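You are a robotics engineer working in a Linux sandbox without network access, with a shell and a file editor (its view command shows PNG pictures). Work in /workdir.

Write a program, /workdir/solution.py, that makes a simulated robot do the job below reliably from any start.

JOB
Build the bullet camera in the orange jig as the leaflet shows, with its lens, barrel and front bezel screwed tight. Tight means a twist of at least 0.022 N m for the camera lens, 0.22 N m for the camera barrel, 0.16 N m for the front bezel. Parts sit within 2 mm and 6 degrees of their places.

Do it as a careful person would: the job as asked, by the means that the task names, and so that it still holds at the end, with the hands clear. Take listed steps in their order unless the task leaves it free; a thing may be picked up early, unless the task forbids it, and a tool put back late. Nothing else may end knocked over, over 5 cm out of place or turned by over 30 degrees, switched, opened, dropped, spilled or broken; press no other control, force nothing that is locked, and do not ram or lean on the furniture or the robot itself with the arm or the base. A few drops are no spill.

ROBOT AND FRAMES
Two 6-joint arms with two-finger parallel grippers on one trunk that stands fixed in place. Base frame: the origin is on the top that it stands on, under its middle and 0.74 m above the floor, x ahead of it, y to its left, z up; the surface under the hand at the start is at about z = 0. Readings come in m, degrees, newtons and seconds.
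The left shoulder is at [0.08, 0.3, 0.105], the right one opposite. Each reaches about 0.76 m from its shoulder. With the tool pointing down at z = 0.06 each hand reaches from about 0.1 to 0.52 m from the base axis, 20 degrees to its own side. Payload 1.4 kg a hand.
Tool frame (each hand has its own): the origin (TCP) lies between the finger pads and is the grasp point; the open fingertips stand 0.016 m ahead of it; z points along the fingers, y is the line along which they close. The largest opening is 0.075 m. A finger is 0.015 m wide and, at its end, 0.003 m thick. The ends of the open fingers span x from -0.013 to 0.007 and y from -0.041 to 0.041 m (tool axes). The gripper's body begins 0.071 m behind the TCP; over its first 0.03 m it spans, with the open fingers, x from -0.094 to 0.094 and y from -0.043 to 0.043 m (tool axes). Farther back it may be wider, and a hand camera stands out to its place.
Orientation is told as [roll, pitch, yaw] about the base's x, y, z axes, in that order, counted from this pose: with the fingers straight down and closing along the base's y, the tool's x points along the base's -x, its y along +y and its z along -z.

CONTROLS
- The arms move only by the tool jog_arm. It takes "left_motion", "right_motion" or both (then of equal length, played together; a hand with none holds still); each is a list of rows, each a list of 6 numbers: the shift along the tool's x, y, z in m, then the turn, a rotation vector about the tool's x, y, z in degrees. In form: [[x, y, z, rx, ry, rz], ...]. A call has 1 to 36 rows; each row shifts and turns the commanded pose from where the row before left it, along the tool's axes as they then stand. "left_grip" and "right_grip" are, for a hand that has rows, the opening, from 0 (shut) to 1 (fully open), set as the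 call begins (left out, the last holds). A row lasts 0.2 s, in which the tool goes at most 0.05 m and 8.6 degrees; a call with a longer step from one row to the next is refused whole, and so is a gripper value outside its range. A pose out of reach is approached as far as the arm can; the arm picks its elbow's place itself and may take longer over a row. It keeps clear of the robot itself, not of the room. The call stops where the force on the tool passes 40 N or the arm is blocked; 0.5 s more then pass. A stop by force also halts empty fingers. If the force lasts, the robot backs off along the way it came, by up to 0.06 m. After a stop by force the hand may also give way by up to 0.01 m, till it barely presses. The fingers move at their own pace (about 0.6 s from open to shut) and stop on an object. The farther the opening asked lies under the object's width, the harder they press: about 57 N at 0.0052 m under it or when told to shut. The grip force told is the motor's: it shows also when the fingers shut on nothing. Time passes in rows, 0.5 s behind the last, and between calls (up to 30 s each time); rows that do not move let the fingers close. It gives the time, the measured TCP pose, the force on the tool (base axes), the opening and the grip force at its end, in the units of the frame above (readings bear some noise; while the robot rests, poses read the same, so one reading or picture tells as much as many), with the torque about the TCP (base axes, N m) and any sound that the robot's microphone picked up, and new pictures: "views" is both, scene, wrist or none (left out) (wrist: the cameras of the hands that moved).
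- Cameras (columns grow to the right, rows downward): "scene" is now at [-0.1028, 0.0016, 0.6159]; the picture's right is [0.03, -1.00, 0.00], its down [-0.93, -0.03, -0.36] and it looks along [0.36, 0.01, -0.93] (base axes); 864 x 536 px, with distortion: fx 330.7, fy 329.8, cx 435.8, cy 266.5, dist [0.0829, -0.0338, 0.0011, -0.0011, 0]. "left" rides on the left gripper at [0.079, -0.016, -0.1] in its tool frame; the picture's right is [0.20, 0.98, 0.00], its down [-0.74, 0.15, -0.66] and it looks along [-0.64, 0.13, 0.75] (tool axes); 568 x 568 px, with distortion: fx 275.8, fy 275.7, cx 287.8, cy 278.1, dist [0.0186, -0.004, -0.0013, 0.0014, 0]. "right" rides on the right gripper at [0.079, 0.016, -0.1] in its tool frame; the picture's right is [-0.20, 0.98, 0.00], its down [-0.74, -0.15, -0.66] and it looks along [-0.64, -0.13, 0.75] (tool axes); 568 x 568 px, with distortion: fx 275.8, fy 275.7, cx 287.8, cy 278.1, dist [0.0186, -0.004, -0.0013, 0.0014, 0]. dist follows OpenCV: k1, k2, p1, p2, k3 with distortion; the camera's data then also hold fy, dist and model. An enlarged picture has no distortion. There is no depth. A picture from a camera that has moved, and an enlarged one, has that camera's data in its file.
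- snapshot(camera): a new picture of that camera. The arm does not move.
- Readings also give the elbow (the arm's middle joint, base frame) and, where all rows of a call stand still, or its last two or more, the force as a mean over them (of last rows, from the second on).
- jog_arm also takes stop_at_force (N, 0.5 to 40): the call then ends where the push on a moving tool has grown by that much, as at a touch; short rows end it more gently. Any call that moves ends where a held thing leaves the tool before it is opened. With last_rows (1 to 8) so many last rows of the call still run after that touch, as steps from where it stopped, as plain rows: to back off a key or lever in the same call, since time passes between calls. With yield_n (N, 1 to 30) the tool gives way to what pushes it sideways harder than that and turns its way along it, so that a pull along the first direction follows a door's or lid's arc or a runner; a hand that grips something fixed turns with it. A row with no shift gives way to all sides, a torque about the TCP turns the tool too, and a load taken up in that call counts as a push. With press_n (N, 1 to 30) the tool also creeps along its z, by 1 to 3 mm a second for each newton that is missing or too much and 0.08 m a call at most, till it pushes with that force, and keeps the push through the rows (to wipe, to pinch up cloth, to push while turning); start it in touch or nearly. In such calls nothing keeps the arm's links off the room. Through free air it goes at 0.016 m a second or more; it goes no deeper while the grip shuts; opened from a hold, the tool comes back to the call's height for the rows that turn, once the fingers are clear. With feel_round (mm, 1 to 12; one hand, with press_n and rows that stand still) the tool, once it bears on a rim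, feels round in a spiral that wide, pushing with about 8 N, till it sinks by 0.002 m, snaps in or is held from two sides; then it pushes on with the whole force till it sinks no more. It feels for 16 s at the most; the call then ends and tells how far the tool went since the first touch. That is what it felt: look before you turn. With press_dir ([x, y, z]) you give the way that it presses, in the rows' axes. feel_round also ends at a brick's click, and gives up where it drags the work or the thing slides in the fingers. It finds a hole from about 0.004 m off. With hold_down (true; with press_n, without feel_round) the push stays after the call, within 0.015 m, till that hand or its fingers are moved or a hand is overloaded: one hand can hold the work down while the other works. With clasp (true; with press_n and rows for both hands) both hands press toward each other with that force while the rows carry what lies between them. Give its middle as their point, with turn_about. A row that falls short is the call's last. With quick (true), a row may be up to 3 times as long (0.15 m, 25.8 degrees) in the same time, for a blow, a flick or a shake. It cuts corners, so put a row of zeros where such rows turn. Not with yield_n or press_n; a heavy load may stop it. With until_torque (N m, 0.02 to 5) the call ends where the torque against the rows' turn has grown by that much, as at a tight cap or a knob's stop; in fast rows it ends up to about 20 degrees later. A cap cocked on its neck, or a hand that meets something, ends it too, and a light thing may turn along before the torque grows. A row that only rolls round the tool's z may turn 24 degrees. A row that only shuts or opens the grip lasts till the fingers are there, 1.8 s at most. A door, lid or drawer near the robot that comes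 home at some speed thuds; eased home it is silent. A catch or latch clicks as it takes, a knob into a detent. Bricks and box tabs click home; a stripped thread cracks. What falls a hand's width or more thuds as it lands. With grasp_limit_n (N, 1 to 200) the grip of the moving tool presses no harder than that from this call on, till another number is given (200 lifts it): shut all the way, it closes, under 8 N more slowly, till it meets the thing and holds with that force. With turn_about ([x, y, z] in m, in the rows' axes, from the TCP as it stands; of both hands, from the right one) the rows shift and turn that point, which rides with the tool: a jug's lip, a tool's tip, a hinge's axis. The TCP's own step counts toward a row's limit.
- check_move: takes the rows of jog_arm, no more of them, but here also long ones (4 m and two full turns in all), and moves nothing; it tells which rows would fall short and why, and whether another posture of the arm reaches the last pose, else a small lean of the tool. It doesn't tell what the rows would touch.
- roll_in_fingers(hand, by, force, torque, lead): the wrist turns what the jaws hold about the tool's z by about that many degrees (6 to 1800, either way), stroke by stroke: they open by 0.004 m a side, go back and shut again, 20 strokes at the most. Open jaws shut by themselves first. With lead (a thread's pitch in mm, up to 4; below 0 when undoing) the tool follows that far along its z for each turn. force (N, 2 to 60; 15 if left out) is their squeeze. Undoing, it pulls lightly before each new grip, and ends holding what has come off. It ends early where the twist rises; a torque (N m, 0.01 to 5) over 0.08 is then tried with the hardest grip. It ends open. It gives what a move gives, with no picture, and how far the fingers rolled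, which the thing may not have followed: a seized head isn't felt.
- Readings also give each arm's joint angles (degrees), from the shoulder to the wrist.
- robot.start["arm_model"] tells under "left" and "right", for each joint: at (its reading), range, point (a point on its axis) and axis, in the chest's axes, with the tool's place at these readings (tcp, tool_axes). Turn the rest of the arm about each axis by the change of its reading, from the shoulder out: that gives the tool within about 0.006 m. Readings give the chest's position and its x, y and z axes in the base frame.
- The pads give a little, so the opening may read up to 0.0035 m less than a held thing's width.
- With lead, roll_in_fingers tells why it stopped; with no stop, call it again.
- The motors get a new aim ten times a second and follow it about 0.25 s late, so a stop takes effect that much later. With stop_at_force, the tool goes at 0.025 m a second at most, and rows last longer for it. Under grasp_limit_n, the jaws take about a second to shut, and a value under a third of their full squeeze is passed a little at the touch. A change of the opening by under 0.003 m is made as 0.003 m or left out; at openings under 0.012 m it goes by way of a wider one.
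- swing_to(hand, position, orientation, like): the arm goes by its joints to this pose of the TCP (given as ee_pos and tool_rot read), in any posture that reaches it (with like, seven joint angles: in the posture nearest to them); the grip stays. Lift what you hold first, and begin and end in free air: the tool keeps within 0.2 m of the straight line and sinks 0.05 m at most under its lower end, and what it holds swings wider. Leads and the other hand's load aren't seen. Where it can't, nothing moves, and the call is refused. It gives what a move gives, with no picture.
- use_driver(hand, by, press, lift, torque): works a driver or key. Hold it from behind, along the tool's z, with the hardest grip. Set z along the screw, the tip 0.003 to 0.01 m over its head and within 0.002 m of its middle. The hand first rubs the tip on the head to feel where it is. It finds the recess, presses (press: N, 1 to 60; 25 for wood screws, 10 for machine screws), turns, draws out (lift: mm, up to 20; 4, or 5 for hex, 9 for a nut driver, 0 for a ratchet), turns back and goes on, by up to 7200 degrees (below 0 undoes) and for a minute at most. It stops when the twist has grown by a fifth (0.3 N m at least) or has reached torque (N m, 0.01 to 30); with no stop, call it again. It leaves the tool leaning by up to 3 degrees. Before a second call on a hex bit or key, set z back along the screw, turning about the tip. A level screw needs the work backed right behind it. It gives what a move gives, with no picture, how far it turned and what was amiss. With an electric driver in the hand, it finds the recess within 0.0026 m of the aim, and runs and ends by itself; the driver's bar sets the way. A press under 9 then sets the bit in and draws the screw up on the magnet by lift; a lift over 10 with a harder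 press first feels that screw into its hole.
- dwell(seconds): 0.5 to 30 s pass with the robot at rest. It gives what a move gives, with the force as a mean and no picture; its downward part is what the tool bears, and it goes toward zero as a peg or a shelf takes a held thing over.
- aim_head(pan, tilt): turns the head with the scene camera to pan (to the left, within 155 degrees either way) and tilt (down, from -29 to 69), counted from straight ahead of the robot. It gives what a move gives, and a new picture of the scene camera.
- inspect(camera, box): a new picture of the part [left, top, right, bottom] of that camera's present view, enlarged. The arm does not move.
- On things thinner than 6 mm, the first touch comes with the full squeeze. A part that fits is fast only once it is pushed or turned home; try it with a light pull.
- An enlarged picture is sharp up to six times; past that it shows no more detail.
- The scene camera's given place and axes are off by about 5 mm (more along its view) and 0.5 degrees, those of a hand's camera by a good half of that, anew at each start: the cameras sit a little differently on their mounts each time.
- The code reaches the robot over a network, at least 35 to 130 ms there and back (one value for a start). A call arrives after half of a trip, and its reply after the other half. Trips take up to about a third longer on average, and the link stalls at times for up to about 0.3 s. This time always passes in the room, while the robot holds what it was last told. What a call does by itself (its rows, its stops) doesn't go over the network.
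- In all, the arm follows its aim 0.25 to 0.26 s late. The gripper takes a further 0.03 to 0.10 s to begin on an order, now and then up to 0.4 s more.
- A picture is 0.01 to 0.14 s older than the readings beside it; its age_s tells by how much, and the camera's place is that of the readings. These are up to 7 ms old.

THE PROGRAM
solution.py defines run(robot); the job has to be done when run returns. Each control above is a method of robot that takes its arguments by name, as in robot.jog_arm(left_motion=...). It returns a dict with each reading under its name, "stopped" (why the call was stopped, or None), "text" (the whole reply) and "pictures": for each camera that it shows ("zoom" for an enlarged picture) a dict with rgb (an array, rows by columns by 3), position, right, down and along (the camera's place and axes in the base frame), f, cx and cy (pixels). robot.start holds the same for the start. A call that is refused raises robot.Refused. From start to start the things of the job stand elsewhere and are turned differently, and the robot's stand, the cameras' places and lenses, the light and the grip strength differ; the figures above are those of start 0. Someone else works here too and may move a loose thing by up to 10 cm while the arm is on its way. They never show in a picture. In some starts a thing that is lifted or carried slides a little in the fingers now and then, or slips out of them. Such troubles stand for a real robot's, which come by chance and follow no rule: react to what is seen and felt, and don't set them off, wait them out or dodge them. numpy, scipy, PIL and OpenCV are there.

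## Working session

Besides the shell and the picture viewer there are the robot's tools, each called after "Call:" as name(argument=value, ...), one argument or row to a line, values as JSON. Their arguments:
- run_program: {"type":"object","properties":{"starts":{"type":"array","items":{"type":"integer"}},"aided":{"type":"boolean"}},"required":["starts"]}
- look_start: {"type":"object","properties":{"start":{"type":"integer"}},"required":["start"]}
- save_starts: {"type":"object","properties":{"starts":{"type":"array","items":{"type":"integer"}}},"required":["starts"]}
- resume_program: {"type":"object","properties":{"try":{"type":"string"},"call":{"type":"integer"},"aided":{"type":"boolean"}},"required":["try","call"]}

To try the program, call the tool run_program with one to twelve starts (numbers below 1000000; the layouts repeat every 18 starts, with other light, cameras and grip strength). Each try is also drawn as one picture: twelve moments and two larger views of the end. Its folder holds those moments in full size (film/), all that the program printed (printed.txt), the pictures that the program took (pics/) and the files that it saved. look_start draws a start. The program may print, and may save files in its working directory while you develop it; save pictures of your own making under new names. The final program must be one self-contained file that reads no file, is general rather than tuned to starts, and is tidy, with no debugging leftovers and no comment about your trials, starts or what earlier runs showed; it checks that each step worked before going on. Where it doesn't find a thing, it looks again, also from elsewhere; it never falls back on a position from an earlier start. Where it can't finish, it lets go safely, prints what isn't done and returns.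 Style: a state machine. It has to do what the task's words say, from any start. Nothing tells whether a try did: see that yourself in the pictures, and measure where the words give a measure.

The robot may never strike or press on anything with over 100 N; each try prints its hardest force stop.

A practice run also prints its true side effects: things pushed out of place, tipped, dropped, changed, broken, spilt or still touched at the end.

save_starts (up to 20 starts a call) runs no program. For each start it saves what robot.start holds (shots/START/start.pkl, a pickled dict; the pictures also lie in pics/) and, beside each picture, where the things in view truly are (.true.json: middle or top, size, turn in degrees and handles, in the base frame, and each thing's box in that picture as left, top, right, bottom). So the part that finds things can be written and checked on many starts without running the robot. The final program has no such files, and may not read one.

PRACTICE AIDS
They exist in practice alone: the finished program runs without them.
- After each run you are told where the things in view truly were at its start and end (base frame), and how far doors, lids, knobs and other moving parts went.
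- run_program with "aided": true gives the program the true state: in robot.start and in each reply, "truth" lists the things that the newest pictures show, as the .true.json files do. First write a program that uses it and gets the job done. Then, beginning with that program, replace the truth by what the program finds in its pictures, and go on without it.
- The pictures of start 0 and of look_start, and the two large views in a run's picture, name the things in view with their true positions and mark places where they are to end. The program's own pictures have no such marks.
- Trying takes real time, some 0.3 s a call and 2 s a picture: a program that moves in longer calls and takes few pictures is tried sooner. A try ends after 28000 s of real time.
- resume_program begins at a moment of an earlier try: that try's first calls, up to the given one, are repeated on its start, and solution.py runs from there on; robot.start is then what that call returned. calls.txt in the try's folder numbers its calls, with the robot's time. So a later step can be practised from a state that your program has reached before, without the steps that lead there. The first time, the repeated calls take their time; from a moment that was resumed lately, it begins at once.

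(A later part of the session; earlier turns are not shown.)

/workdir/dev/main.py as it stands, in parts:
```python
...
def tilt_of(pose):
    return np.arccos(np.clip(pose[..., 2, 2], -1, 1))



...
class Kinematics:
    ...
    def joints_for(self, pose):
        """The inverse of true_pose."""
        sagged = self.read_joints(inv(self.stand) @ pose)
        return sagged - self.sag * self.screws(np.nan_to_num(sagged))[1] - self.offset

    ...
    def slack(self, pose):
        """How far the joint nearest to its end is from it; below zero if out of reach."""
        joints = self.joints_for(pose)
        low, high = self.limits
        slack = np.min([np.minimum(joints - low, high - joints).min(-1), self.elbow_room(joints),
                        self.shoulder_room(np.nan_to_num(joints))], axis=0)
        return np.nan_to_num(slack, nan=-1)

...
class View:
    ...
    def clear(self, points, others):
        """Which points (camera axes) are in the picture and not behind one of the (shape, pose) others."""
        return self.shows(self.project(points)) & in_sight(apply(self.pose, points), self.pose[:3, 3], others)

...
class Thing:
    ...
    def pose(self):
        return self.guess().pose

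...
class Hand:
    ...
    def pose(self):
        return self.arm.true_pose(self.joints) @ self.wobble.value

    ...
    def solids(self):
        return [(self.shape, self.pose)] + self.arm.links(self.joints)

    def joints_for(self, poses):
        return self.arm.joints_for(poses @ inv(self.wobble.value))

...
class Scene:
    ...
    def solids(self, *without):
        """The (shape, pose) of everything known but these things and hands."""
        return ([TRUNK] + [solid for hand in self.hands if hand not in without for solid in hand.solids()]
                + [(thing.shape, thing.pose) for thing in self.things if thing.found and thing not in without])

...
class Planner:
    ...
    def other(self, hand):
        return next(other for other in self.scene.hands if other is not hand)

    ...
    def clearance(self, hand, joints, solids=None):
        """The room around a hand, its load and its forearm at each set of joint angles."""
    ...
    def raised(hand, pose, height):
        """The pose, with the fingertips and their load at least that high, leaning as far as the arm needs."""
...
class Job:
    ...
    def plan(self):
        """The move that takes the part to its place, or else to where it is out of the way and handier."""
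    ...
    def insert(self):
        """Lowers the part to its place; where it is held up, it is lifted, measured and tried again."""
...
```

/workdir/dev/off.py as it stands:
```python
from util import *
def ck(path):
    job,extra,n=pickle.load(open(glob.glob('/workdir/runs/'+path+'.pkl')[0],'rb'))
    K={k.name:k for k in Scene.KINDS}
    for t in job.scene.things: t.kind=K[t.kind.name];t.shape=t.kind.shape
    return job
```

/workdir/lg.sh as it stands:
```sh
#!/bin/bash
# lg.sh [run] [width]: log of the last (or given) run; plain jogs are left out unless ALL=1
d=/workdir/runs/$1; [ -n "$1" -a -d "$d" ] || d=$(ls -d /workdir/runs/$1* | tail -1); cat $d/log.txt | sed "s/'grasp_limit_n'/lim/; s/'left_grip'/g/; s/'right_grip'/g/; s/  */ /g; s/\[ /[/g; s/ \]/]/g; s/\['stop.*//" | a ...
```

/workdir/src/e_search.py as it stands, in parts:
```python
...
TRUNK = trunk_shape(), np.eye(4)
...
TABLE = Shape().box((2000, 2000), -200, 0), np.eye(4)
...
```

View /tmp/m.png

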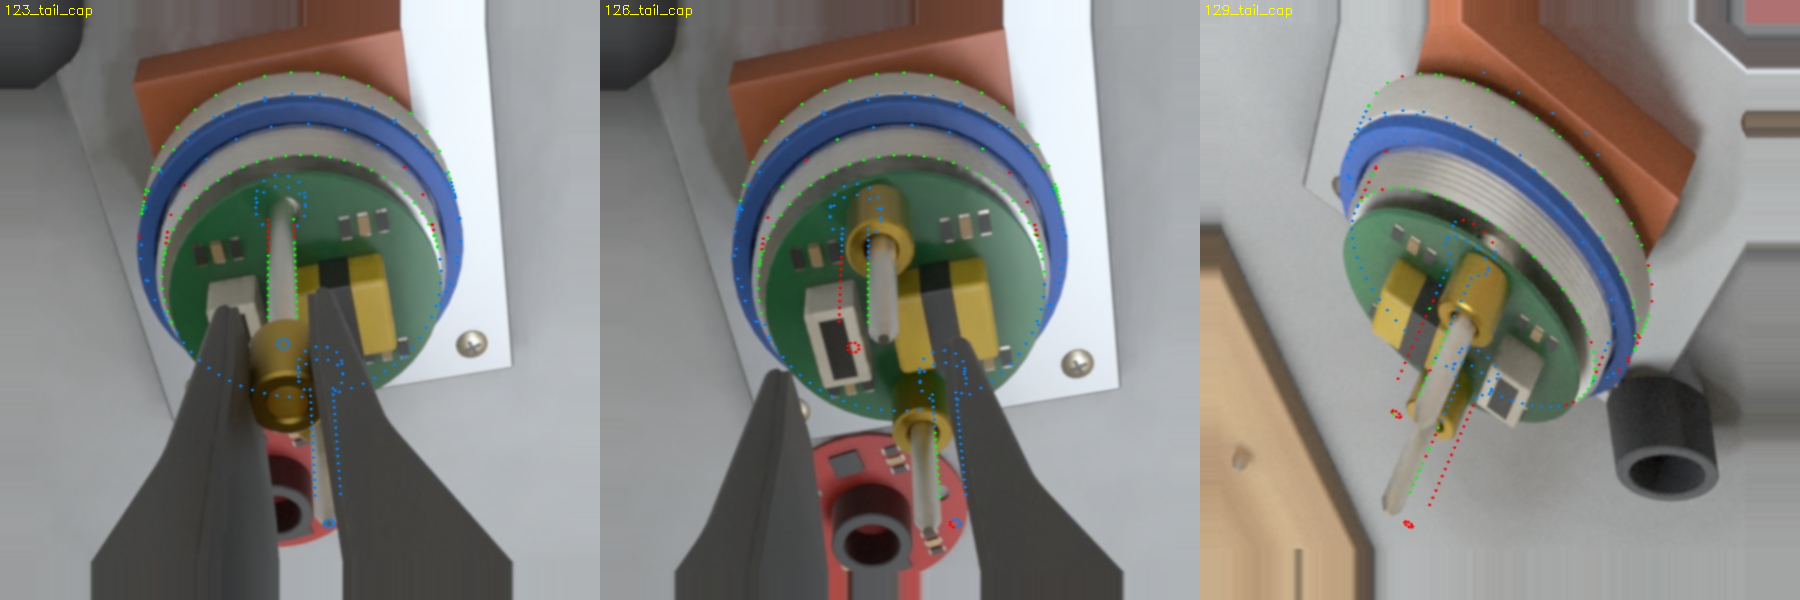

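```bash
cd /workdir; ./lg.sh 046_start51 150 | grep -A400 -m1 "does not sit" | grep -v "plan \|jog\|== choose\|== recover" | sed -n 2,22p; echo; ./lg.sh 046_start17 230 | grep -B14 -A22 -m1 "not where it was" | grep -v " id \|jog"; ./lg.sh 046_start17 260 | grep "CHECK\|plan" | tail -12
```

```text
[272] == approach 4 brass spacer r 782s [278. -87. 57.] t0 y-6.0 | [278. -53. 57.] t0 y-84.0
[275] see r lens hood ok s0.80 v0.99 m0.3 [0. -0.5 0.7] [320.9 -106.1 4.7] t27.2 y90.1 #132
[276] see r brass spacer ok s0.80 v0.87 m0.9 [-1.2 0.7 -1.6] [279.8 -79.4 49.8] t0.4 y121.3 #133
[276] SAY Setback: there is no way to take the brass spacer.
[278] == approach 4 brass spacer r 1225s [278. -87. 57.] t0 y-6.0 | [278. -53. 57.] t0 y-84.0
[279] see r lens hood ok s0.80 v0.96 m0.6 [0.4 -1.8 1.1] [319.7 -106. 4.8] t27.3 y90.1 #134
[280] see r brass spacer ok s0.77 v0.74 m0.4 [-0. -0.2 -1.] [279.1 -79.4 49.7] t0.2 y121.3 #135
[280] SAY Setback: there is no way to take the brass spacer.
[282] == approach 4 brass spacer r 1506s [278. -87. 57.] t0 y-6.0 | [278. -53. 57.] t0 y-84.0
[285] see r lens hood ok s0.83 v0.99 m0.4 [-0.8 -0.6 1.5] [319.6 -106.2 5.7] t27.2 y90.1 #136
[286] see r brass spacer ok s0.81 v0.91 m0.4 [0.2 1.1 -1.5] [278.9 -79.6 50.2] t0.2 y121.3 #137
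[286] SAY Setback: there is no way to take the brass spacer.
[288] == approach 4 brass spacer r 2279s [278. -87. 57.] t0 y-6.0 | [278. -53. 57.] t0 y-84.0
[289] see r lens hood ok s0.84 v0.98 m0.5 [-0.5 -1.5 1.2] [319.1 -106.1 5.4] t27.3 y90.1 #138
[290] see r brass spacer ok s0.78 v0.77 m0.4 [0.3 0.1 -0.9] [278.5 -79.6 50.3] t0.2 y121.2 #139
[290] SAY Setback: there is no way to take the brass spacer.
[292] == approach 4 brass spacer r 2640s [278. -87. 57.] t0 y-6.0 | [278. -53. 57.] t0 y-84.0
[293] see r lens hood ok s0.83 v0.99 m0.6 [-0.7 -0.4 2.] [319.6 -105.9 6.2] t27.2 y90.1 #140
[294] see r brass spacer ok s0.82 v0.88 m0.5 [0.2 1.1 -0.5] [278.9 -79.4 50.8] t0.2 y121.3 #141
[294] SAY Setback: there is no way to take the brass spacer.
[296] == approach 4 brass spacer r 2940s [278. -87. 57.] t0 y-6.0 | [278. -53. 57.] t0 y-84.0

[473] see l sensor board ok s0.75 v0.64 m1.7 [-0.1 -0.5 1.4] [279.6 -18.9 63.4] t0.2 y86.1 #186
[473] see l nylon spacer ok s0.86 v0.76 m0.6 [-0. 0.1 -1.] [280.4 -2.3 64.9] t0.2 y26.0 #187
[473] == seated 7 nylon spacer r 1577s [0.3 -0.4 -0.3] t0.2 y119.8 [279. -3. 71.] t0 y-9.0 | [44. -146. 7.] t0 y-174.0
[473] SAY The nylon spacer is in place.
[473] == choose 8 nylon spacer r 1577s [279. -3. 71.] t0 y-9.0 | [44. -146. 7.] t0 y-174.0
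[473] == approach 8 nylon spacer r 1577s [279. -3. 71.] t0 y-9.0 | [44. -146. 7.] t0 y-174.0
[473] plan nylon spacer 9.6 85.0s ('right', '', 'lean 40', '[89. -29. 148. 48. -23. -53.]', '[42. -9. 124. 29. -27. -32.]')
[473] route right 8.1s 19.0 15.0 15.0
[473] route left 10.8s 30.0 14.0 30.0
[479] see r nylon spacer NO s0.05 v0.92 m4.3 [5.2 12.9 -1.2] [47.7 -148.9 1.] t17.6 y-135.1 #188
[483] SAY Setback: the nylon spacer is not where it was.
[483] == recover 8 nylon spacer r 1727s [279. -3. 71.] t0 y-9.0 | [3. -80. 7.] t0 y-172.0
[485] == choose 8 nylon spacer r 1732s [279. -3. 71.] t0 y-9.0 | [3. -80. 7.] t0 y-172.0
[485] == search 8 nylon spacer r 1732s [279. -3. 71.] t0 y-9.0 | [3. -80. 7.] t0 y-172.0
[494] see s ribbed board ok s0.83 v0.92 m0.7 [-0. -0.1 0.5] [326.4 210.2 -0.] t0.0 y-100.9 #192
[495] see s peg board ok s0.88 v1.00 m0.9 [0.8 -0.1 2.6] [317.7 -176.7 -0.] t0.0 y-88.5 #193
[496] see s camera barrel ok s0.76 v1.00 m0.1 [0.2 -0.1 0.6] [419.9 -290. -0.3] t0.9 y0.0 #194
[497] see s diode ring ok s0.88 v0.99 m0.2 [0.2 0. -1.] [360.5 159.3 15.1] t0.1 y79.2 #195
[498] see s front bezel ok s0.77 v1.00 m0.3 [-0. 0.1 -0.6] [412.9 -22.2 -0.2] t1.0 y-0.0 #196
[499] see s lens hood ok s0.82 v1.00 m0.2 [-0.1 -0.3 -1.6] [152.4 -43.1 0.1] t1.1 y0.0 #197
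[500] see s nylon spacer ok s0.78 v1.00 m0.3 [1. 2.7 6.4] [6.3 -81.2 0.8] t11.3 y-134.7 #199
[500] == choose 8 nylon spacer r 1781s [279. -3. 71.] t0 y-9.0 | [3. -80. 7.] t0 y-172.0
[500] == approach 8 nylon spacer r 1781s [279. -3. 71.] t0 y-9.0 | [3. -80. 7.] t0 y-172.0
[500] plan nylon spacer 13.5 48.1s ('right', '', 'lean 48', '[123. -33. 157. 16. 22. 20.]', '[44. -19. 137. 12. -21. -14.]')
[500] SAY Setback: no free way was found for the right hand.
[500] == recover 8 nylon spacer r 1838s [279. -3. 71.] t0 y-9.0 | [3. -80. 7.] t0 y-172.0
[502] == choose 8 nylon spacer r 1858s [279. -3. 71.] t0 y-9.0 | [3. -80. 7.] t0 y-172.0
[502] == approach 8 nylon spacer r 1858s [279. -3. 71.] t0 y-9.0 | [3. -80. 7.] t0 y-172.0
[502] plan nylon spacer 17.8 32.8s ('right', '', 'lean 48', '[130. -25. 152. 21. 36. 41.]', '[44. -19. 137. 12. -21. -14.]')
[502] SAY Setback: no free way was found for the right hand.
[500] plan nylon spacer 13.5 48.1s ('right', '', 'lean 48', '[123. -33. 157. 16. 22. 20.]', '[44. -19. 137. 12. -21. -14.]')
[502] plan nylon spacer 17.8 32.8s ('right', '', 'lean 48', '[130. -25. 152. 21. 36. 41.]', '[44. -19. 137. 12. -21. -14.]')
[504] plan nylon spacer 20.7 60.6s ('right', '', 'lean 61', '[80. -17. 150. 29. -50. -64.]', '[50. -29. 153. -10. -6. 2.]')
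[506] plan nylon spacer 22.6 66.6s ('right', '', 'lean 48', '[130. -25. 152. 21. 36. 41.]', '[44. -19. 137. 12. -21. -14.]')
[508] plan nylon spacer 25.5 55.6s ('right', '', 'lean 61', '[80. -17. 150. 29. -50. -64.]', '[50. -29. 153. -10. -6. 2.]')
[510] plan nylon spacer 27.4 35.6s ('right', '', 'lean 48', '[123. -33. 157. 16. 22. 20.]', '[44. -19. 137. 12. -21. -14.]')
[512] plan nylon spacer 30.7 40.5s ('right', '', 'lean 61', '[80. -17. 150. 29. -50. -64.]', '[50. -29. 153. -10. -6. 2.]')
[514] plan nylon spacer 31.7 22.1s ('right', '', 'lean 48', '[130. -25. 152. 21. 36. 41.]', '[44. -19. 137. 12. -21. -14.]')
[516] plan nylon spacer 35.6 25.7s ('right', '', 'lean 61', '[80. -17. 150. 29. -50. -64.]', '[50. -29. 153. -10. -6. 2.]')
[518] plan nylon spacer 36.5 27.9s ('right', '', 'lean 48', '[130. -25. 152. 21. 36. 41.]', '[44. -19. 137. 12. -21. -14.]')
[520] plan nylon spacer 40.4 23.7s ('right', '', 'lean 61', '[80. -17. 150. 29. -50. -64.]', '[50. -29. 153. -10. -6. 2.]')
[522] plan nylon spacer 41.4 23.5s ('right', '', 'lean 48', '[130. -25. 152. 21. 36. 41.]', '[44. -19. 137. 12. -21. -14.]')
```

```bash
cd /workdir; ls runs/046_start17*/; ls runs/046_start17*/film; cat src/b2_kinds.py; cat src/a_geom.py | head -50
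```

```text
calls.txt
ck
film
film.png
fit
fits.pkl
log.txt
pics
printed.txt
solution.py
00_0s.png
01_37s.png
02_81s.png
03_118s.png
04_169s.png
05_240s.png
06_355s.png
07_495s.png
08_695s.png
09_830s.png
10_989s.png
11_1156s.png

RODS = (-17, 0), (17, 0)


def jig_shape():
    shape = Shape().box((55, 40), 0, 6, rims=(12, 12)).box((30.3, 24.2), 6, 10, rims=(12, 0))
    shape.rectangle((30.3, 24.2), 18, count=12).rectangle((19.3, 14.9), 18, count=4)
    for a in (-1, 1):
        shape.box((6.4, 24.2), 10, 18, (a * 23.8, 0), (0, 0)).box((30.3, 5.4), 10, 18, (0, a * 18.7), (0, 0))
        for b in (-1, 1):
            shape.circle(3.6, 6, (a * 46.8, b * 31.4), 8)
    return shape.paint("orange", (22.5, 18))


def ribbed_board_shape():
    shape = Shape().box((85, 80), 0, 8, rims=(20, 20))
    for x, y, apart, half in (-44, 42, 15, 26), (44, 42, 12, 15), (44, -42, 12, 15), (-44, -42, 12, 15):
        for side in (-1, 1):
            shape.box((2.5, half), 8, 16, (x + side * apart, y), (0, 3))
    return shape.paint("wood", (75, 8), (25, 8))


def peg_board_shape():
    shape = Shape().box((75, 45), 0, 8, rims=(20, 20)).tube(11.5, 8, 15, 7.3, (50, -24), (16, 16), 0)
    shape.tube(7.3, 8, 9, at=(50, -24), rims=(0, 0), flank=0)
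    for at in (-50, -24), (-50, 24), (0, -24), (0, 24):
        shape.tube(2, 8, 12, at=at, rims=(0, 0), flank=1)
    return shape.paint("wood", (38, 8), (15, 8))


def leaflet_shape():
    corners = [(-210, 55, 265), (-210, -96, 0), (210, -96, 0), (210, 55, 265), (-210, 55, 265)]
    return Shape().line(corners, 40).hull(corners + [(-210, 96, 0), (210, 96, 0)])


def cap_shape():
    shape = Shape().box((17.1, 12.5), 0, 13, rims=(4, 0)).sleeve(29, 13, 23).tube(24, 23, 35, rims=(24, 64))
    for at in RODS:
        shape.tube(4, 35, 39, at=at, rims=(12, 12), flank=2).tube(2, 39, 74, at=at, rims=(0, 0), flank=16)
        shape.tube(0.78, 74, 77.1, at=at, rims=(0, 8), flank=0)
    return shape.paint("pale", (10, 35), (22, 35))


def ring_shape():
    return Shape().sleeve(29, 0, 4, 25.55).paint("blue", (27.2, 4))


def board_shape(thickness=1.6, bore=0, chips=None):
    shape = Shape().tube(23, 0, thickness, bore, rims=(64, 64), flank=0)
    for at in RODS:
        shape.circle(2.5, thickness, at, 20)
    for a, b, row in product((-1, 1), (-1, 1), (-3, 0, 3)) if chips else ():
        shape.rectangle((1.65, 0.9), 2.4, (a * chips[0], b * chips[1] + row), 2)
    return shape


def power_board_shape():
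    shape = board_shape(chips=(12.5, 12)).box((7, 7.7), 1.6, 10.3, (0, -6), (5, 5)).rectangle((7.3, 2.5), 10.7, (0, -6), 4)
    shape.box((7, 4), 1.6, 10.4, (0, 11), (5, 5)).rectangle((5.5, 2.05), 10.7, (0, 11), 5)
    return shape.paint("green", (21.3, 1.6))


def sensor_board_shape():
    shape = board_shape(chips=(11, 13.5)).sleeve(9.5, 1.2, 13.6, 6.35)
    for y in (-16.5, 16.5):
        shape.rectangle((3.5, 3), 2.7, (0, y), 4)
    return shape.paint("red", (21.3, 1.6))


def diode_ring_shape():
    shape = board_shape(6, 9.73)
    for angle in np.array([30, 54, 78, 102, 126, 150]) * DEG:
        for side in (-18, 18):
            at = side * np.cos(angle), side * np.sin(angle)
            shape.tube(2.6, 6, 9.5, at=at, rims=(8, 0), flank=1).circle(1.6, 10.2, at, 6)
    return shape.paint("dark", (12, 6))


def lens_shape():
    shape = Shape().tube(5.05, 0, 0.8, rims=(24, 0), flank=0).tube(5.85, 0.8, 6, rims=(0, 0), flank=1)
    shape.tube(7.03, 6, 15, rims=(32, 0), flank=5).tube(8.27, 15, 29, rims=(16, 32), flank=10)
    shape.tube(7.43, 29, 30, rims=(0, 32), flank=0).circle(5.9, 30, count=24)
    return shape.paint("dark", (8.3, 27), (8.3, 19), (7.05, 10))


def sleeve_shape(radius, bore, height, colour):
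    shape = Shape().sleeve(radius, 0, height, bore)
    return shape.paint(colour, ((radius + bore) / 2, height), (radius, 0.7 * height), (radius, 0.3 * height))


def barrel_shape():
    shape = Shape().tube(29, 0, 57.6, 24.6, rims=(0, 0), flank=12).tube(26.1, 57, 65, 24.8, rims=(0, 48), flank=2)
    for z in 0.6, 45.8, 48.8, 57.6:
        shape.circle(29, z)
    return shape.paint("pale", (29, 30), (29, 53))


def bezel_shape():
    shape = Shape(roughness=0.45).tube(29.8, 0.2, 13.7, rims=(64, 64)).circle(22.2, 14, count=64)
    return shape.paint("dark", (26, 14), (30, 7))


FINGERTIP = 15.5


def finger_shape(opening):
    """The outlines of both fingers as the hand's own camera sees them."""
    shape = Shape()
    for side in (-1, 1):
        for corners, count in (([(5, 0, 14.9), (-4.6, 0, 14.9)], 4), ([(6.6, 0.3, 14.9), (6.6, 2, 14.9)], 2),
                               ([(-4.6, 0, 14.9), (-17.6, 0, 0), (-41, 1.65, -25)], 10),
                               ([(6.6, 3.05, 14), (6.6, 7.65, -12.2), (6.6, 15.1, -30)], 12)):
            shape.line((np.array(corners) + Y * opening / 2) * [1, side, 1], count)
    shape.skin = shape.edges[:, 0]
    return shape


@cache
def hand_shape(opening):
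    """The solids of a gripper with its camera and motor."""
    shape = Shape()
    sections = [(FINGERTIP, -6, 3), (-12, -29, 7.7), (-36, -52, 17), (-50, -95, 21), (-71, -95, 24)]
    for side in (-1, 1):
        rings = np.array([[(x, side * (opening / 2 + y), z) for x in (7, (7 + back) / 2, back) for y in (0, thick)]
                          for z, back, thick in sections])
        for low, high in zip(rings, rings[1:]):
            shape.hull(np.linspace(low, high, 6).reshape(-1, 3))
    camera = Shape().box((12.5, 32), -12.5, 12.5).skin
    shape.hull(apply(shift([88, 0, -112]) @ turn(Y, -41 * DEG), camera)).box((51, 46), -92, -71, (-44, 0), (0, 0))
    return shape.tube(32, -200, -92, at=(-44, 0), rims=(0, 0), flank=0)


@dataclass(eq=False)
class Kind:
    """A sort of thing, and for a part how it is held."""
    name: str
    shape: Shape
    symmetry: int = 0       # in how many turns about its axis it looks the same; 0: in any
    grip: tuple = ()        # radius and height where it is held, and how far the fingertips go past there
    squeeze: float = 20     # newtons
    may_lie: bool = False
    wall: float = 0         # the radius of its wall, if it is held by that


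JIG = Kind("jig", jig_shape(), 2)
RIBBED_BOARD = Kind("ribbed board", ribbed_board_shape(), 1)
PEG_BOARD = Kind("peg board", peg_board_shape(), 1)
LEAFLET = Kind("leaflet", leaflet_shape(), 1)
CAP = Kind("tail cap", cap_shape(), 2, (29, 18, 6), 30)
RING = Kind("sealing ring", ring_shape(), 0, (2, 2, 2.2), 15, wall=27)
POWER = Kind("power board", power_board_shape(), 1, (23, 0.8, 4.5))
BRASS = Kind("brass spacer", sleeve_shape(5, 2.55, 12.4, "brass"), 0, (5, 7.5, 4.5), may_lie=True)
SENSOR = Kind("sensor board", sensor_board_shape(), 2, (9.5, 9, 4.5))
LENS = Kind("camera lens", lens_shape(), 0, (8.3, 24, 5.5), may_lie=True)
NYLON = Kind("nylon spacer", sleeve_shape(5, 2.55, 14, "pale"), 0, (5, 8.5, 5), may_lie=True)
DIODES = Kind("diode ring", diode_ring_shape(), 2, (23, 3, 6))
HOOD = Kind("lens hood", sleeve_shape(12.5, 9.2, 17.3, "dark"), 0, (12.5, 12, 5), 2, may_lie=True)
BARREL = Kind("camera barrel", barrel_shape(), 0, (29, 30, 9), may_lie=True)
BEZEL = Kind("front bezel", bezel_shape(), 0, (30, 8.5, 5.5))

"""Builds the bullet camera in the orange jig.

The parts are found by fitting edge models to enlarged pictures. The same fits
calibrate the arms, whose readings are some degrees off. A state machine then
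takes the parts in the leaflet's order: find, plan, pick, fit, screw, check.

Lengths are in mm and angles in radians; a pose is a 4 x 4 matrix.
"""
import re
from contextlib import suppress
from dataclasses import dataclass, field
from functools import cache, cached_property
from itertools import chain, islice, product

import cv2
import numpy as np
from scipy.spatial import ConvexHull
from scipy.spatial.transform import Rotation

DEG = np.pi / 180
X, Y, Z = np.eye(3)


class Setback(Exception):
    """A step did not work out; the state machine looks again and retries."""


class NoWay(Setback):
    """A move can't be planned; nothing has moved."""


# ---------------------------------------------------------------- poses

def shift(offset):
    """The pose (or stack of poses) of a pure translation."""
    offset = np.asarray(offset, float)
    pose = np.tile(np.eye(4), offset.shape[:-1] + (1, 1))
    pose[..., :3, 3] = offset
    return pose


def lift(height):
    return shift(np.multiply.outer(height, Z))


def turn(axis, angle=1.0):
    """The pose (or stack of poses) of a pure rotation by axis * angle."""
    vector = np.asarray(axis, float) * np.asarray(angle, float)[..., None]
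    pose = np.tile(np.eye(4), vector.shape[:-1] + (1, 1))
    matrix = Rotation.from_rotvec(vector.reshape(-1, 3)).as_matrix()
```

```bash
cd /workdir; python3 mont.py 2 900 runs/046_start17*/film/08_695s.png runs/046_start17*/film/09_830s.png; sed -n 50,200p src/a_geom.py; grep -n "TRUNK\|FOOT_BOXES\|ARM_FEET\|def table_grid" -A3 src/e_search.py src/b1_shape.py | head -60
```

```text
    matrix = Rotation.from_rotvec(vector.reshape(-1, 3)).as_matrix()
    pose[..., :3, :3] = matrix.reshape(vector.shape + (3,))
    return pose


def turned(pose, axis, angle=1.0):
    """The pose turned about an outer axis through its own origin."""
    origin = pose[..., :3, 3]
    return shift(origin) @ turn(axis, angle) @ shift(-origin) @ pose


def inv(pose):
    return np.linalg.inv(pose)


def apply(pose, points):
    return points @ np.swapaxes(pose[..., :3, :3], -1, -2) + pose[..., None, :3, 3]


def from_twist(twist):
    return shift(twist[..., :3]) @ turn(twist[..., 3:])


def to_twist(pose):
    return np.concatenate([pose[..., :3, 3], Rotation.from_matrix(pose[..., :3, :3]).as_rotvec()], -1)


def adjoint(pose):
    """Maps a small twist in the pose's own axes to the outer axes."""
    rotation = pose[:3, :3]
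    result = np.zeros((6, 6))
    result[:3, :3] = result[3:, 3:] = rotation
    result[:3, 3:] = np.cross(pose[:3, 3], rotation.T).T
    return result


def between(start, end, count):
    """Poses along the straight way from start (left out) to end."""
    share = np.arange(1, count + 1)[:, None] / count
    return start @ from_twist(share * to_twist(inv(start) @ end))


def norm(vector):
    return np.linalg.norm(vector, axis=-1)


def unit(vector):
    return vector / (norm(vector)[..., None] + 1e-12)


def wrap(angle):
    return (angle + np.pi) % (2 * np.pi) - np.pi


def yaw_of(pose):
    return np.arctan2(pose[..., 1, 0], pose[..., 0, 0])


def tilt_of(pose):
    return np.arccos(np.clip(pose[..., 2, 2], -1, 1))


src/e_search.py:5:ARM_FEET = {"left": np.array([60.0, 300, 0]), "right": np.array([60.0, -300, 0])}
src/e_search.py-6-
src/e_search.py-7-
src/e_search.py-8-def trunk_shape():
--
src/e_search.py:10:    for foot in ARM_FEET.values():
src/e_search.py-11-        shape.tube(50, 0, 65, at=foot[:2], rims=(0, 0))
src/e_search.py-12-    return shape
src/e_search.py-13-
--
src/e_search.py:15:TRUNK = trunk_shape(), np.eye(4)
src/e_search.py-16-# The robot keeps its hands out of a box round each arm's foot and foot plate.
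src/e_search.py:17:FOOT_BOXES = [(Shape().box((36, 100), 0, 67), shift(foot)) for foot in ARM_FEET.values()]
src/e_search.py-18-TABLE = Shape().box((2000, 2000), -200, 0), np.eye(4)
src/e_search.py-19-
src/e_search.py-20-
--
src/e_search.py:26:def table_grid(pitch):
src/e_search.py-27-    xs, ys = np.meshgrid(*(np.arange(low, high, pitch) for low, high in WORK_AREA.T))
src/e_search.py-28-    return np.c_[xs.ravel(), ys.ravel(), np.zeros(xs.size)]
src/e_search.py-29-
```

View /tmp/m.png

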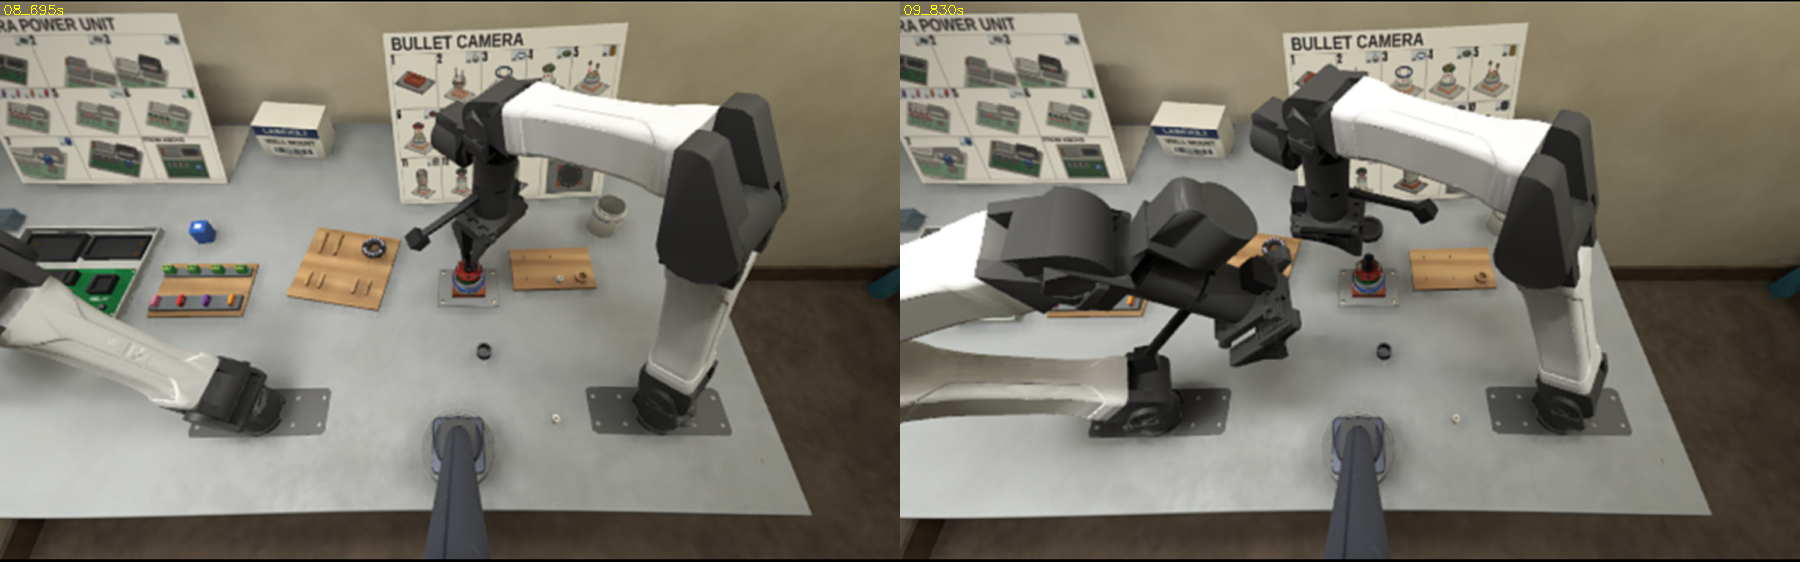

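```bash
cd /workdir; sed -n 1,30p src/e_search.py; cat > /tmp/r.py <<'E'
import sys; sys.path.insert(0,'/workdir/dev')
from off import *
j=ck('046_start17*/ck/502')
j.part=[t for t in j.loose if t.kind is NYLON][0]
print(j.part.middle, tilt_of(j.part.pose)/DEG)
for h in j.scene.hands: h.troubles.clear()
t=time.time();m=j.plan();print(time.time()-t,m.cost,m.hand.side)
h=m.hand;p=j.pilot
print('now',(h.aimed_joints/DEG).round(),h.opening)
g=p.raised(h,j.part.pose@m.grasp,j.part.top+15)
print((h.joints_for(j.part.pose@m.grasp)/DEG).round(),(h.joints_for(g)/DEG).round(),h.arm.slack(g)/DEG)
sol=j.scene.solids(h,None,p.other(h))+[TABLE]
for ht in (0,40,60,85,120,160):
    r=p.raised(h,g,ht);q=h.joints_for(r);print(ht,(q/DEG).round(),h.arm.slack(r)/DEG,p.clearance(h,q,sol).round(1),p.clearance(h,q,[TRUNK]).round(1))
pickle.dump((j,m),open('/tmp/jm.pkl','wb'))
E
python3 /tmp/r.py
```

```text
# ---------------------------------------------------------------- searching

WORK_AREA = np.array([[-40, -580], [680, 520]])
ARM_FEET = {"left": np.array([60.0, 300, 0]), "right": np.array([60.0, -300, 0])}


def trunk_shape():
    shape = Shape().tube(58, 0, 15, rims=(0, 0)).box((35, 42), 0, 250, (-5, 0), (0, 0))
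    for foot in ARM_FEET.values():
        shape.tube(50, 0, 65, at=foot[:2], rims=(0, 0))
    return shape


TRUNK = trunk_shape(), np.eye(4)
# The robot keeps its hands out of a box round each arm's foot and foot plate.
FOOT_BOXES = [(Shape().box((36, 100), 0, 67), shift(foot)) for foot in ARM_FEET.values()]
TABLE = Shape().box((2000, 2000), -200, 0), np.eye(4)


def spread(across, up, tilt, yaw):
    """A covariance from standard deviations in mm and degrees."""
    return np.diag(np.square([across, across, up, tilt * DEG, tilt * DEG, yaw * DEG]))


def table_grid(pitch):
    xs, ys = np.meshgrid(*(np.arange(low, high, pitch) for low, high in WORK_AREA.T))
    return np.c_[xs.ravel(), ys.ravel(), np.zeros(xs.size)]


[  5.19 -80.39   7.67] 11.290506545959058
16.129582405090332 13.053845584287995 right
now [-80.  18.  71.  78.   0.  -0.] 17.9
[123. -33. 157.  16.  22.  20.] [122. -36. 151.  24.  22.  20.] 5.960087593328467
0 [122. -36. 151.  24.  22.  20.] 5.960087593328467 5.7 5.7
40 [122. -37. 149.  27.  22.  20.] 6.546980118683081 5.7 5.7
60 [122. -37. 145.  32.  22.  20.] 8.08795361166699 5.7 5.7
85 [122. -38. 139.  37.  22.  20.] 10.525948709718335 5.7 5.7
120 [122. -37. 131.  45.  22.  20.] 14.733369080062943 4.2 4.2
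160 [122. -35. 121.  53.  21.  20.] 19.86223728338067 15.2 15.2
```

```bash
cd /workdir; head -c 1200 runs/046_start17*/calls.txt; echo; sed -n 100,104p runs/046_start17*/calls.txt | cut -c1-400; ls runs/046_start17*/pics | head -5; ls runs/046_start17*/pics | wc -l; nproc; df -h /workdir | tail -1; for d in runs/046_*; do echo "$(basename $d) $(grep '== seated' $d/log.txt | grep 'camera lens\|barrel\|bezel' | sed 's/.*\] t[0-9.]* y[-0-9.]* \(\[.*\)/\1/; s/  */ /g; s/ y.*//' | tr '\n' ' ')"; done
```

```text
1 3.4 s jog_arm
2 6.8 s jog_arm
3 8.0 s aim_head
4 8.1 s inspect
5 8.2 s inspect
6 8.4 s inspect
7 8.5 s inspect
8 8.7 s inspect
9 8.8 s inspect
10 9.0 s inspect
11 11.7 s inspect
12 14.7 s inspect
13 17.2 s inspect
14 18.1 s inspect
15 19.4 s inspect
16 20.3 s inspect
17 22.3 s inspect
18 23.3 s inspect
19 23.8 s inspect
20 24.9 s inspect
21 26.6 s inspect
22 27.2 s inspect
23 27.6 s inspect
24 28.0 s inspect
25 28.7 s inspect
26 29.4 s inspect
27 30.8 s jog_arm
28 31.2 s check_move
29 37.3 s jog_arm
30 37.4 s inspect
31 37.5 s inspect
32 38.1 s check_move
33 41.3 s jog_arm
34 41.4 s inspect
35 41.5 s inspect
36 42.1 s check_move
37 44.7 s jog_arm
38 44.8 s inspect
39 45.6 s check_move
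40 48.8 s jog_arm
41 48.9 s inspect
42 49.6 s check_move
43 52.4 s jog_arm
44 52.5 s inspect
45 52.7 s check_move
46 58.3 s jog_arm
47 59.5 s jog_arm
48 59.9 s check_move
49 65.9 s jog_arm
50 66.0 s inspect
51 66.2 s inspect
52 66.7 s check_move
53 68.9 s jog_arm
54 69.0 s inspect
55 69.1 s inspect
56 69.7 s check_move
57 71.7 s jog_arm
58 71.8 s inspect
59 72.5 s check_move
60 74.9 s jog_arm
61 75.0 s inspect
62 75.7 s check_move
63 80.5 s jog_arm
64 80.6 s inspect
65 80.8 s check_move
66 86.5 s jo
100 133.6 s jog_arm
101 134.8 s jog_arm
102 136.0 s jog_arm
103 137.2 s jog_arm
104 140.8 s jog_arm
000_left.json
000_left.png
000_right.json
000_right.png
000_scene.json
268
2
/dev/vda        252G  6.5G   75G   8% /
046_start14 [278. -69. 88.] t0 [278. -70. 85.] t0 [278. -70. 74.] t0 [278. -70. 69.] t0 [278. -70. 107.] t0 [278. -70. 102.] t0 
046_start16 [279. 79. 88.] t0 [278. 80. 85.] t0 [278. 80. 74.] t0 [278. 80. 69.] t0 [278. 80. 107.] t0 [278. 80. 102.] t0 
046_start17 [278. -20. 88.] t0 [278. -19. 85.] t0 
046_start21 [279. -70. 88.] t0 [278. -70. 85.] t0 [278. -70. 74.] t0 [278. -70. 69.] t0 [278. -70. 107.] t0 [278. -70. 102.] t0 
046_start22 [278. -70. 88.] t0 [278. -70. 85.] t0 [278. -70. 74.] t0 [278. -70. 69.] t0 [278. -70. 107.] t0 [278. -70. 102.] t0 
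046_start26 [ 277. -120. 88.] t0 [ 278. -120. 85.] t0 [ 278. -120. 74.] t0 [ 278. -120. 69.] t0 [ 278. -120. 107.] t0 [ 278. -120. 102.] t0 
046_start27 [279. 80. 88.] t0 [278. 80. 85.] t0 [278. 80. 74.] t0 [278. 80. 69.] t0 [278. 80. 107.] t0 [278. 80. 102.] t0 
046_start36 [ 228. -120. 88.] t0 [ 228. -120. 85.] t0 [ 228. -120. 74.] t0 [ 228. -120. 69.] t0 [ 228. -120. 107.] t0 [ 228. -120. 102.] t0 
046_start38 [277. 29. 88.] t0 [278. 29. 85.] t0 [278. 29. 74.] t0 [278. 30. 69.] t0 [278. 30. 107.] t0 [278. 30. 102.] t0 
046_start43 [227. 30. 88.] t0 [228. 30. 85.] t0 [228. 30. 74.] t0 [228. 30. 69.] t0 [228. 30. 107.] t0 [228. 30. 102.] t0 
046_start49 [278. -21. 88.] t0 [278. -20. 85.] t0 [278. -20. 74.] t0 [278. -20. 69.] t0 [278. -20. 107.] t0 [278. -20. 102.] t0 
046_start51 
```

```bash
cd /workdir; grep -l "left the tool\|not in the fingers\|not seen in the fingers" runs/*/log.txt; ./lg.sh 046_start49 170 | grep -B7 -A22 -m1 "left the tool" | grep -v " id "; grep -h "SAY Setback" runs/046*/log.txt | sed 's/.*Setback: //' | sort | uniq -c
```

```text
runs/014_start10/log.txt
runs/033_start10/log.txt
runs/037_start7/log.txt
runs/040_start25/log.txt
runs/046_start49/log.txt
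[738] see r front bezel ok s0.71 v1.00 m1.4 [0.4 -0.3 0.3] [318.3 -216.9 -0.3] t0.1 y0.0 #269
[744] lower -0.6 errs [-0.1 -0.3 -0.4 -0.6 -0.6]
[744] settled [-0.4 0.3 -0.6]
[745] jog r 2 {lim: 20, g: 0.0} F [-0.2, 0.2, 0.0] [0.0, -0.02, -0.03] w58.9 18.0 t 1322.6 
[745] == lift 12 front bezel r 2653s [319. -211. 7.] t0 y-70.0
[747] see r front bezel ok s0.68 v0.95 m1.6 [-0.1 0.8 -0.5] [319.1 -216.7 19.1] t0.4 y-0.0 #270
[747] == carry 12 front bezel r 2656s [319. -211. 26.] t0 y-70.0
[749] jog r 23 F [3.1, 1.7, 2.2] [0.01, 0.0, -0.02] w35.5 0.1 t 1327.5 stopped in row 7 (right hand): the held thing left the tool; the commanded pose is now the measured
[749] SAY Setback: the right arm was stopped: stopped in row 7 (right hand): the held thing left the tool; the commanded pose is now the measured one.
[749] == recover 12 front bezel r 2660s [323. -206. 7.] t0 y-50.0
[750] jog r 2 {lim: 20, g: 0.0} F [-0.7, 0.3, -0.5] [-0.02, 0.02, 0.02] w15.2 0.0 t 1328.6 
[751] jog r 2 {lim: 200, g: 0.2} F [-0.8, -0.4, 0.5] [0.01, -0.01, -0.01] w15.2 0.1 t 1329.7 
[752] == choose 12 front bezel r 2663s [323. -206. 7.] t0 y-50.0
[752] == search 12 front bezel r 2663s [323. -206. 7.] t0 y-50.0
[761] see s ribbed board ok s0.79 v1.00 m0.9 [-0.2 -0.3 1.3] [369.6 185.3 0.] t0.0 y-91.7 #271
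[762] see s peg board ok s0.89 v1.00 m2.8 [0.6 0.3 2.8] [177.4 -106.4 -0.] t0.0 y-75.6 #272
[763] see s front bezel ok s0.77 v1.00 m0.4 [-0.7 0.1 -2.6] [322.8 -211.3 0.1] t0.6 y0.0 #274
[763] == choose 12 front bezel r 2682s [323. -206. 7.] t0 y-50.0
[763] == approach 12 front bezel r 2682s [323. -206. 7.] t0 y-50.0
[763] plan front bezel 3.8 6.0s ('right', '', 'lean 0', '[12. 13. 116. 52. -2. 47.]', '[58. 23. 79. 78. -1. -58.]')
[766] jog r 2 {lim: 200, g: 0.91} F [-0.6, 0.6, -0.2] [0.02, 0.01, -0.01] w68.3 0.1 t 1349.9 
[767] see r front bezel ok s0.73 v1.00 m0.4 [0.3 0.2 0.6] [323.3 -211.4 -0.2] t0.5 y0.0 #275
[768] == grasp 12 front bezel r 2696s [323. -206. 7.] t0 y-50.0
[769] settled [-0.4 -0.3 9.9] [-0.8 0.1 0.4] -0.13
[770] see r front bezel ok s0.69 v1.00 m1.5 [0.3 -0.2 0.] [323.3 -211.4 -0.2] t0.1 y0.0 #276
[776] lower 0.5 errs [1.6 0.6 1.1 1.1 0.5]
[776] settled [0.3 0.5 0.5]
[777] jog r 2 {lim: 20, g: 0.0} F [0.2, -0.2, 2.2] [-0.01, 0.06, 0.0] w58.9 18.2 t 1360.9 
[777] == lift 12 front bezel r 2704s [323. -205. 7.] t0 y-50.0
     14 no free way was found for the right hand.
      1 the brass spacer does not sit in its place.
      1 the brass spacer lies otherwise than it seemed to.
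      2 the nylon spacer is not where it was.
      1 the nylon spacer lies otherwise than it seemed to.
      1 the right arm does not get down to the tail cap.
      1 the right arm was stopped: stopped in row 7 (right hand): the held thing left the tool; the commanded pose is now the measured one.
      1 the sensor board is not where it was.
     12 there is no way to take the brass spacer.
```

```bash
cd /workdir; for r in 014_start10 033_start10 037_start7 040_start25; do echo "# $r"; ./lg.sh $r 150 | grep -B3 -A3 -m1 "left the tool\|not in the fingers\|not seen in the fingers" | grep "==\|jog\|SAY"; done; ls -d runs/* | sed 's/runs.//' | awk -F_ '$1>=33' | while read d; do n=$(grep -c "== seated" runs/$d/log.txt 2>/dev/null); [ "${n:-0}" -ge 6 ] && echo -n "$d:$n "; done
```

```text
# 014_start10
[93] jog l 2 {lim: 200, g: 0.88} F [-0.4, 0.8, 0.6] [0.0, 0.06, 0.02] w66.0 0.1 t 178.3 
[99] jog l 2 {lim: 3, g: 0.0} F [-0.4, 1.1, -0.5] [0.03, -0.02, -0.05] w50.8 3.3 t 185.4 
[100] jog l 5 F [-2.6, 0.6, -0.9] [0.02, 0.02, -0.02] w34.3 0.1 t 187.1 stopped in row 4 (left hand): the held thing left the tool; the commanded pose
# 033_start10
[553] jog l 2 {lim: 200, g: 0.88} F [1.2, -2.5, 0.9] [0.0, 0.0, 0.02] w65.5 0.1 t 1030.6 
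[555] jog l 2 {lim: 12, g: 0.0} F [0.7, -0.4, -0.6] [0.0, 0.04, -0.01] w57.8 11.5 t 1039.0 
[556] jog l 31 F [1.6, -4.8, 5.6] [0.08, 0.06, -0.03] w23.5 1.2 t 1046.1 stopped in row 27 (left hand): the held thing left the tool; the commanded po
[557] jog l 2 {lim: 200, g: 0.88} F [0.0, -1.0, 0.0] [0.01, 0.04, -0.01] w65.5 0.1 t 1048.0 
# 037_start7
[255] jog l 2 {lim: 30, g: 0.0} F [-2.4, 8.6, 4.3] [0.01, -0.11, -0.04] w56.8 26.9 t 324.6 
[255] == lift 0 tail cap l 702s [228. 40. 55.] t34 y92.0
[257] SAY Setback: the tail cap is not in the fingers as it should be.
[257] == recover 0 tail cap l 706s [227. 27. 65.] t38 y93.0
[258] jog l 2 {lim: 30, g: 0.0} F [-0.8, 2.1, -1.1] [0.13, -0.01, -0.04] w56.8 26.3 t 327.7 
[258] == lift 0 tail cap l 707s [227. 27. 65.] t38 y93.0
# 040_start25
[145] == lift 1 sealing ring l 426s [340. 288. 19.] t1 y-96.0
[147] == carry 1 sealing ring l 430s [340. 288. 39.] t1 y-96.0
[149] jog l 25 F [-1.2, -0.4, 0.8] [0.0, -0.02, -0.01] w0.0 43.9 t 230.7 stopped in row 7 (left hand): the held thing left the tool; the commanded pos
[149] SAY Setback: the left arm was stopped: stopped in row 7 (left hand): the held thing left the tool; the commanded pose is now the measured one.
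[149] == recover 1 sealing ring l 435s [342. 279. 17.] t13 y-98.0
[150] jog l 2 {lim: 15, g: 0.0} F [-1.1, -0.5, 0.9] [0.02, 0.03, 0.0] w0.0 43.9 t 231.7 
036_start1:16 036_start10:16 037_start13:6 037_start2:6 037_start5:16 040_start11:16 040_start12:17 040_start20:6 040_start31:6 040_start33:10 040_start6:16 040_start8:8 046_start14:16 046_start16:16 046_start17:9 046_start21:16 046_start22:16 046_start26:16 046_start27:16 046_start36:16 046_start38:16 046_start43:16 046_start49:16 
```

```bash
cd /workdir; sed -n 30,200p src/e_search.py; sed -n '/def distance/,$p' src/b1_shape.py
```

```text
def attitudes(kind, toppled):
    """The ways in which a thing may rest, about its middle: upright, or else leaning and lying."""
    if toppled:
        leans = (14, 28, 90, 103) if kind.may_lie else (14, 28, 42)
        turns = [turn(Z, way * DEG) @ turn(X, lean * DEG)
                 for lean in leans for way in range(0, 360, 15 if lean > 45 else 45)]
    elif kind is LEAFLET:
        turns = turn(Z, np.arange(-120, -60, 1.5) * DEG)
    else:
        step = np.clip(7 / kind.shape.radius, 3 * DEG, 10 * DEG)
        turns = turn(Z, np.arange(0, 2 * np.pi / kind.symmetry, step) if kind.symmetry else [0])
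    return np.array(turns) @ shift(-kind.shape.middle)


def rest_along_sight(view, shape, pose, solids):
    """Moves a pose along the line of sight until the shape rests on the table or on the solids."""
    ray = apply(pose, shape.middle)[0] - view.pose[:3, 3]
    skin = apply(pose, shape.skin)
    core = apply(pose, shape.skin + 2.5 * unit(shape.middle - shape.skin)) + Z
    above = skin.mean(0) + (shape.radius + 15) * Z
    for step in (np.arange(25) - skin[:, 2].min())[:, None] * ray / ray[2]:
        if in_sight(core + step, above + step, solids).all():
            return shift(step) @ pose
    return None


def propose(views, kind, solids, thorough):
    """Yields (view, place) for the spots that look most like a thing of this kind."""
    shape, hits, places = kind.shape, [], []
    reach = np.clip(shape.radius, 60, 90)
    spots = table_grid(1.9 * reach) + Z * shape.middle[2]
    ways = attitudes(kind, False)[::7 if kind.grip else 2]
    if thorough and kind.grip:
        ways = np.concatenate([ways, attitudes(kind, True)[::5]])
    for view in views:
        for spot, seen in zip(spots, apply(inv(view.pose), spots)):
            if seen[2] < 100 or not view.shows(view.project(seen), -reach * view.focal / seen[2]):
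                continue
            if thorough or all(view.colour_area(colour, seen, reach + 20) > 0.1 * shape.radius ** 2
                               for colour, _ in shape.paints):
                hits += [(score, view, view.pose @ pose) for way in inv(view.pose) @ shift(spot) @ ways
                         for score, pose in view.slide(shape, way, reach, True, 4)]
    for _, view, pose in sorted(hits, key=lambda hit: -hit[0]):
        ray = apply(pose, shape.middle)[0] - view.pose[:3, 3]
        place = view.pose[:3, 3] + ray * (shape.middle[2] - view.pose[2, 3]) / ray[2]
        outside = (np.clip(place[:2], *WORK_AREA) != place[:2]).any()
        if outside or any(norm(place - other) < 0.7 * shape.radius + 4 for other in places):
            continue
        if view.shows(view.project(apply(inv(view.pose) @ pose, shape.skin))).mean() > (0.8 if kind.grip else 0.5):
            places.append(place)
            pose = rest_along_sight(view, shape, pose, solids)
            if pose is not None and view.clear(apply(inv(view.pose) @ pose, shape.skin), solids).mean() > 0.4:
                yield view, apply(pose, shape.middle)[0]


def identify(view, kind, place, solids):
    """The likeliest (score, pose) of a thing of this kind whose middle is near place."""
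    shape = kind.shape
    loose = spread(5, 5, 8 if kind.grip else 0.5, 10)
    best = 0, None
    for toppled in (False, True) if kind.grip else (False,):
        starts = [view.slide(shape, inv(view.pose) @ shift(place) @ way, 6 + shape.radius / 6, True)[0]
                  for way in attitudes(kind, toppled)]
        for _, pose in sorted(starts, key=lambda start: -start[0])[:3]:
            if toppled and kind.symmetry:
                pose = view.match(shape, pose, loose, solids).pose
                pose = max((view.slide(shape, pose @ shift(shape.middle) @ way, 2)[0]
                            for way in attitudes(kind, False)), key=lambda start: start[0])[1]
            fit = view.match(shape, pose, loose, solids)
            score = fit.score * (0.5 + 0.5 * view.colour_share(shape, fit.pose, solids))
            score *= min(1, 0.1 + 1.3 * fit.share_seen) * (0.93 if toppled else 1)
            if score > best[0]:
                best = score, view.pose @ fit.pose
        if best[0] > 0.7:
            break
    return best

    def distance(self, points):
        """How far the points are at least from the solids; below zero inside."""
        result = np.full(points.shape[:-1], np.inf)
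        for at, radius, bore, low, high in self.tubes:
            out = norm(points[..., :2] - at)
            across = np.maximum(out - radius, bore - out) if bore else out - radius
            along = np.maximum(low - points[..., 2], points[..., 2] - high)
            result = np.minimum(result, np.maximum(across, along))
        for planes in self.hulls:
            result = np.minimum(result, (points @ planes[:, :3].T + planes[:, 3]).max(-1))
        return result


def gap(shape, poses, solids):
    """The least distance, up to 30, between the shape at each of the poses and the (shape, pose) solids."""
    stack = poses.reshape(-1, 4, 4)
    result = np.full(len(stack), 30.0)
    middles = apply(stack, shape.middle[None])[:, 0]
    for other, pose in solids:
        near = other.distance(apply(inv(pose), middles)) < shape.radius + result
        near[near] = shape.distance(apply(inv(stack[near]) @ pose, other.middle[None])[:, 0]) < other.radius + 30
        if near.any():
            relative = inv(pose) @ stack[near]
            result[near] = np.min([result[near], other.distance(apply(relative, shape.skin)).min(1),
                                   shape.distance(apply(inv(relative), other.skin)).min(1)], axis=0)
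    return result.reshape(poses.shape[:-2])


def in_sight(points, eye, solids):
    """Which of the points none of the (shape, pose) solids hides from eye."""
    result = np.ones(len(points), bool)
    rays = unit(points - eye)
    for shape, pose in solids:
        toward = pose[:3, :3] @ shape.middle + pose[:3, 3] - eye
        near = result & (toward @ toward - (rays @ toward) ** 2 < shape.radius ** 2)
        if near.any():
            result[near] = ~shape.hides(apply(inv(pose), points[near]), apply(inv(pose), eye)[0], grow=0.4)
    return result
```

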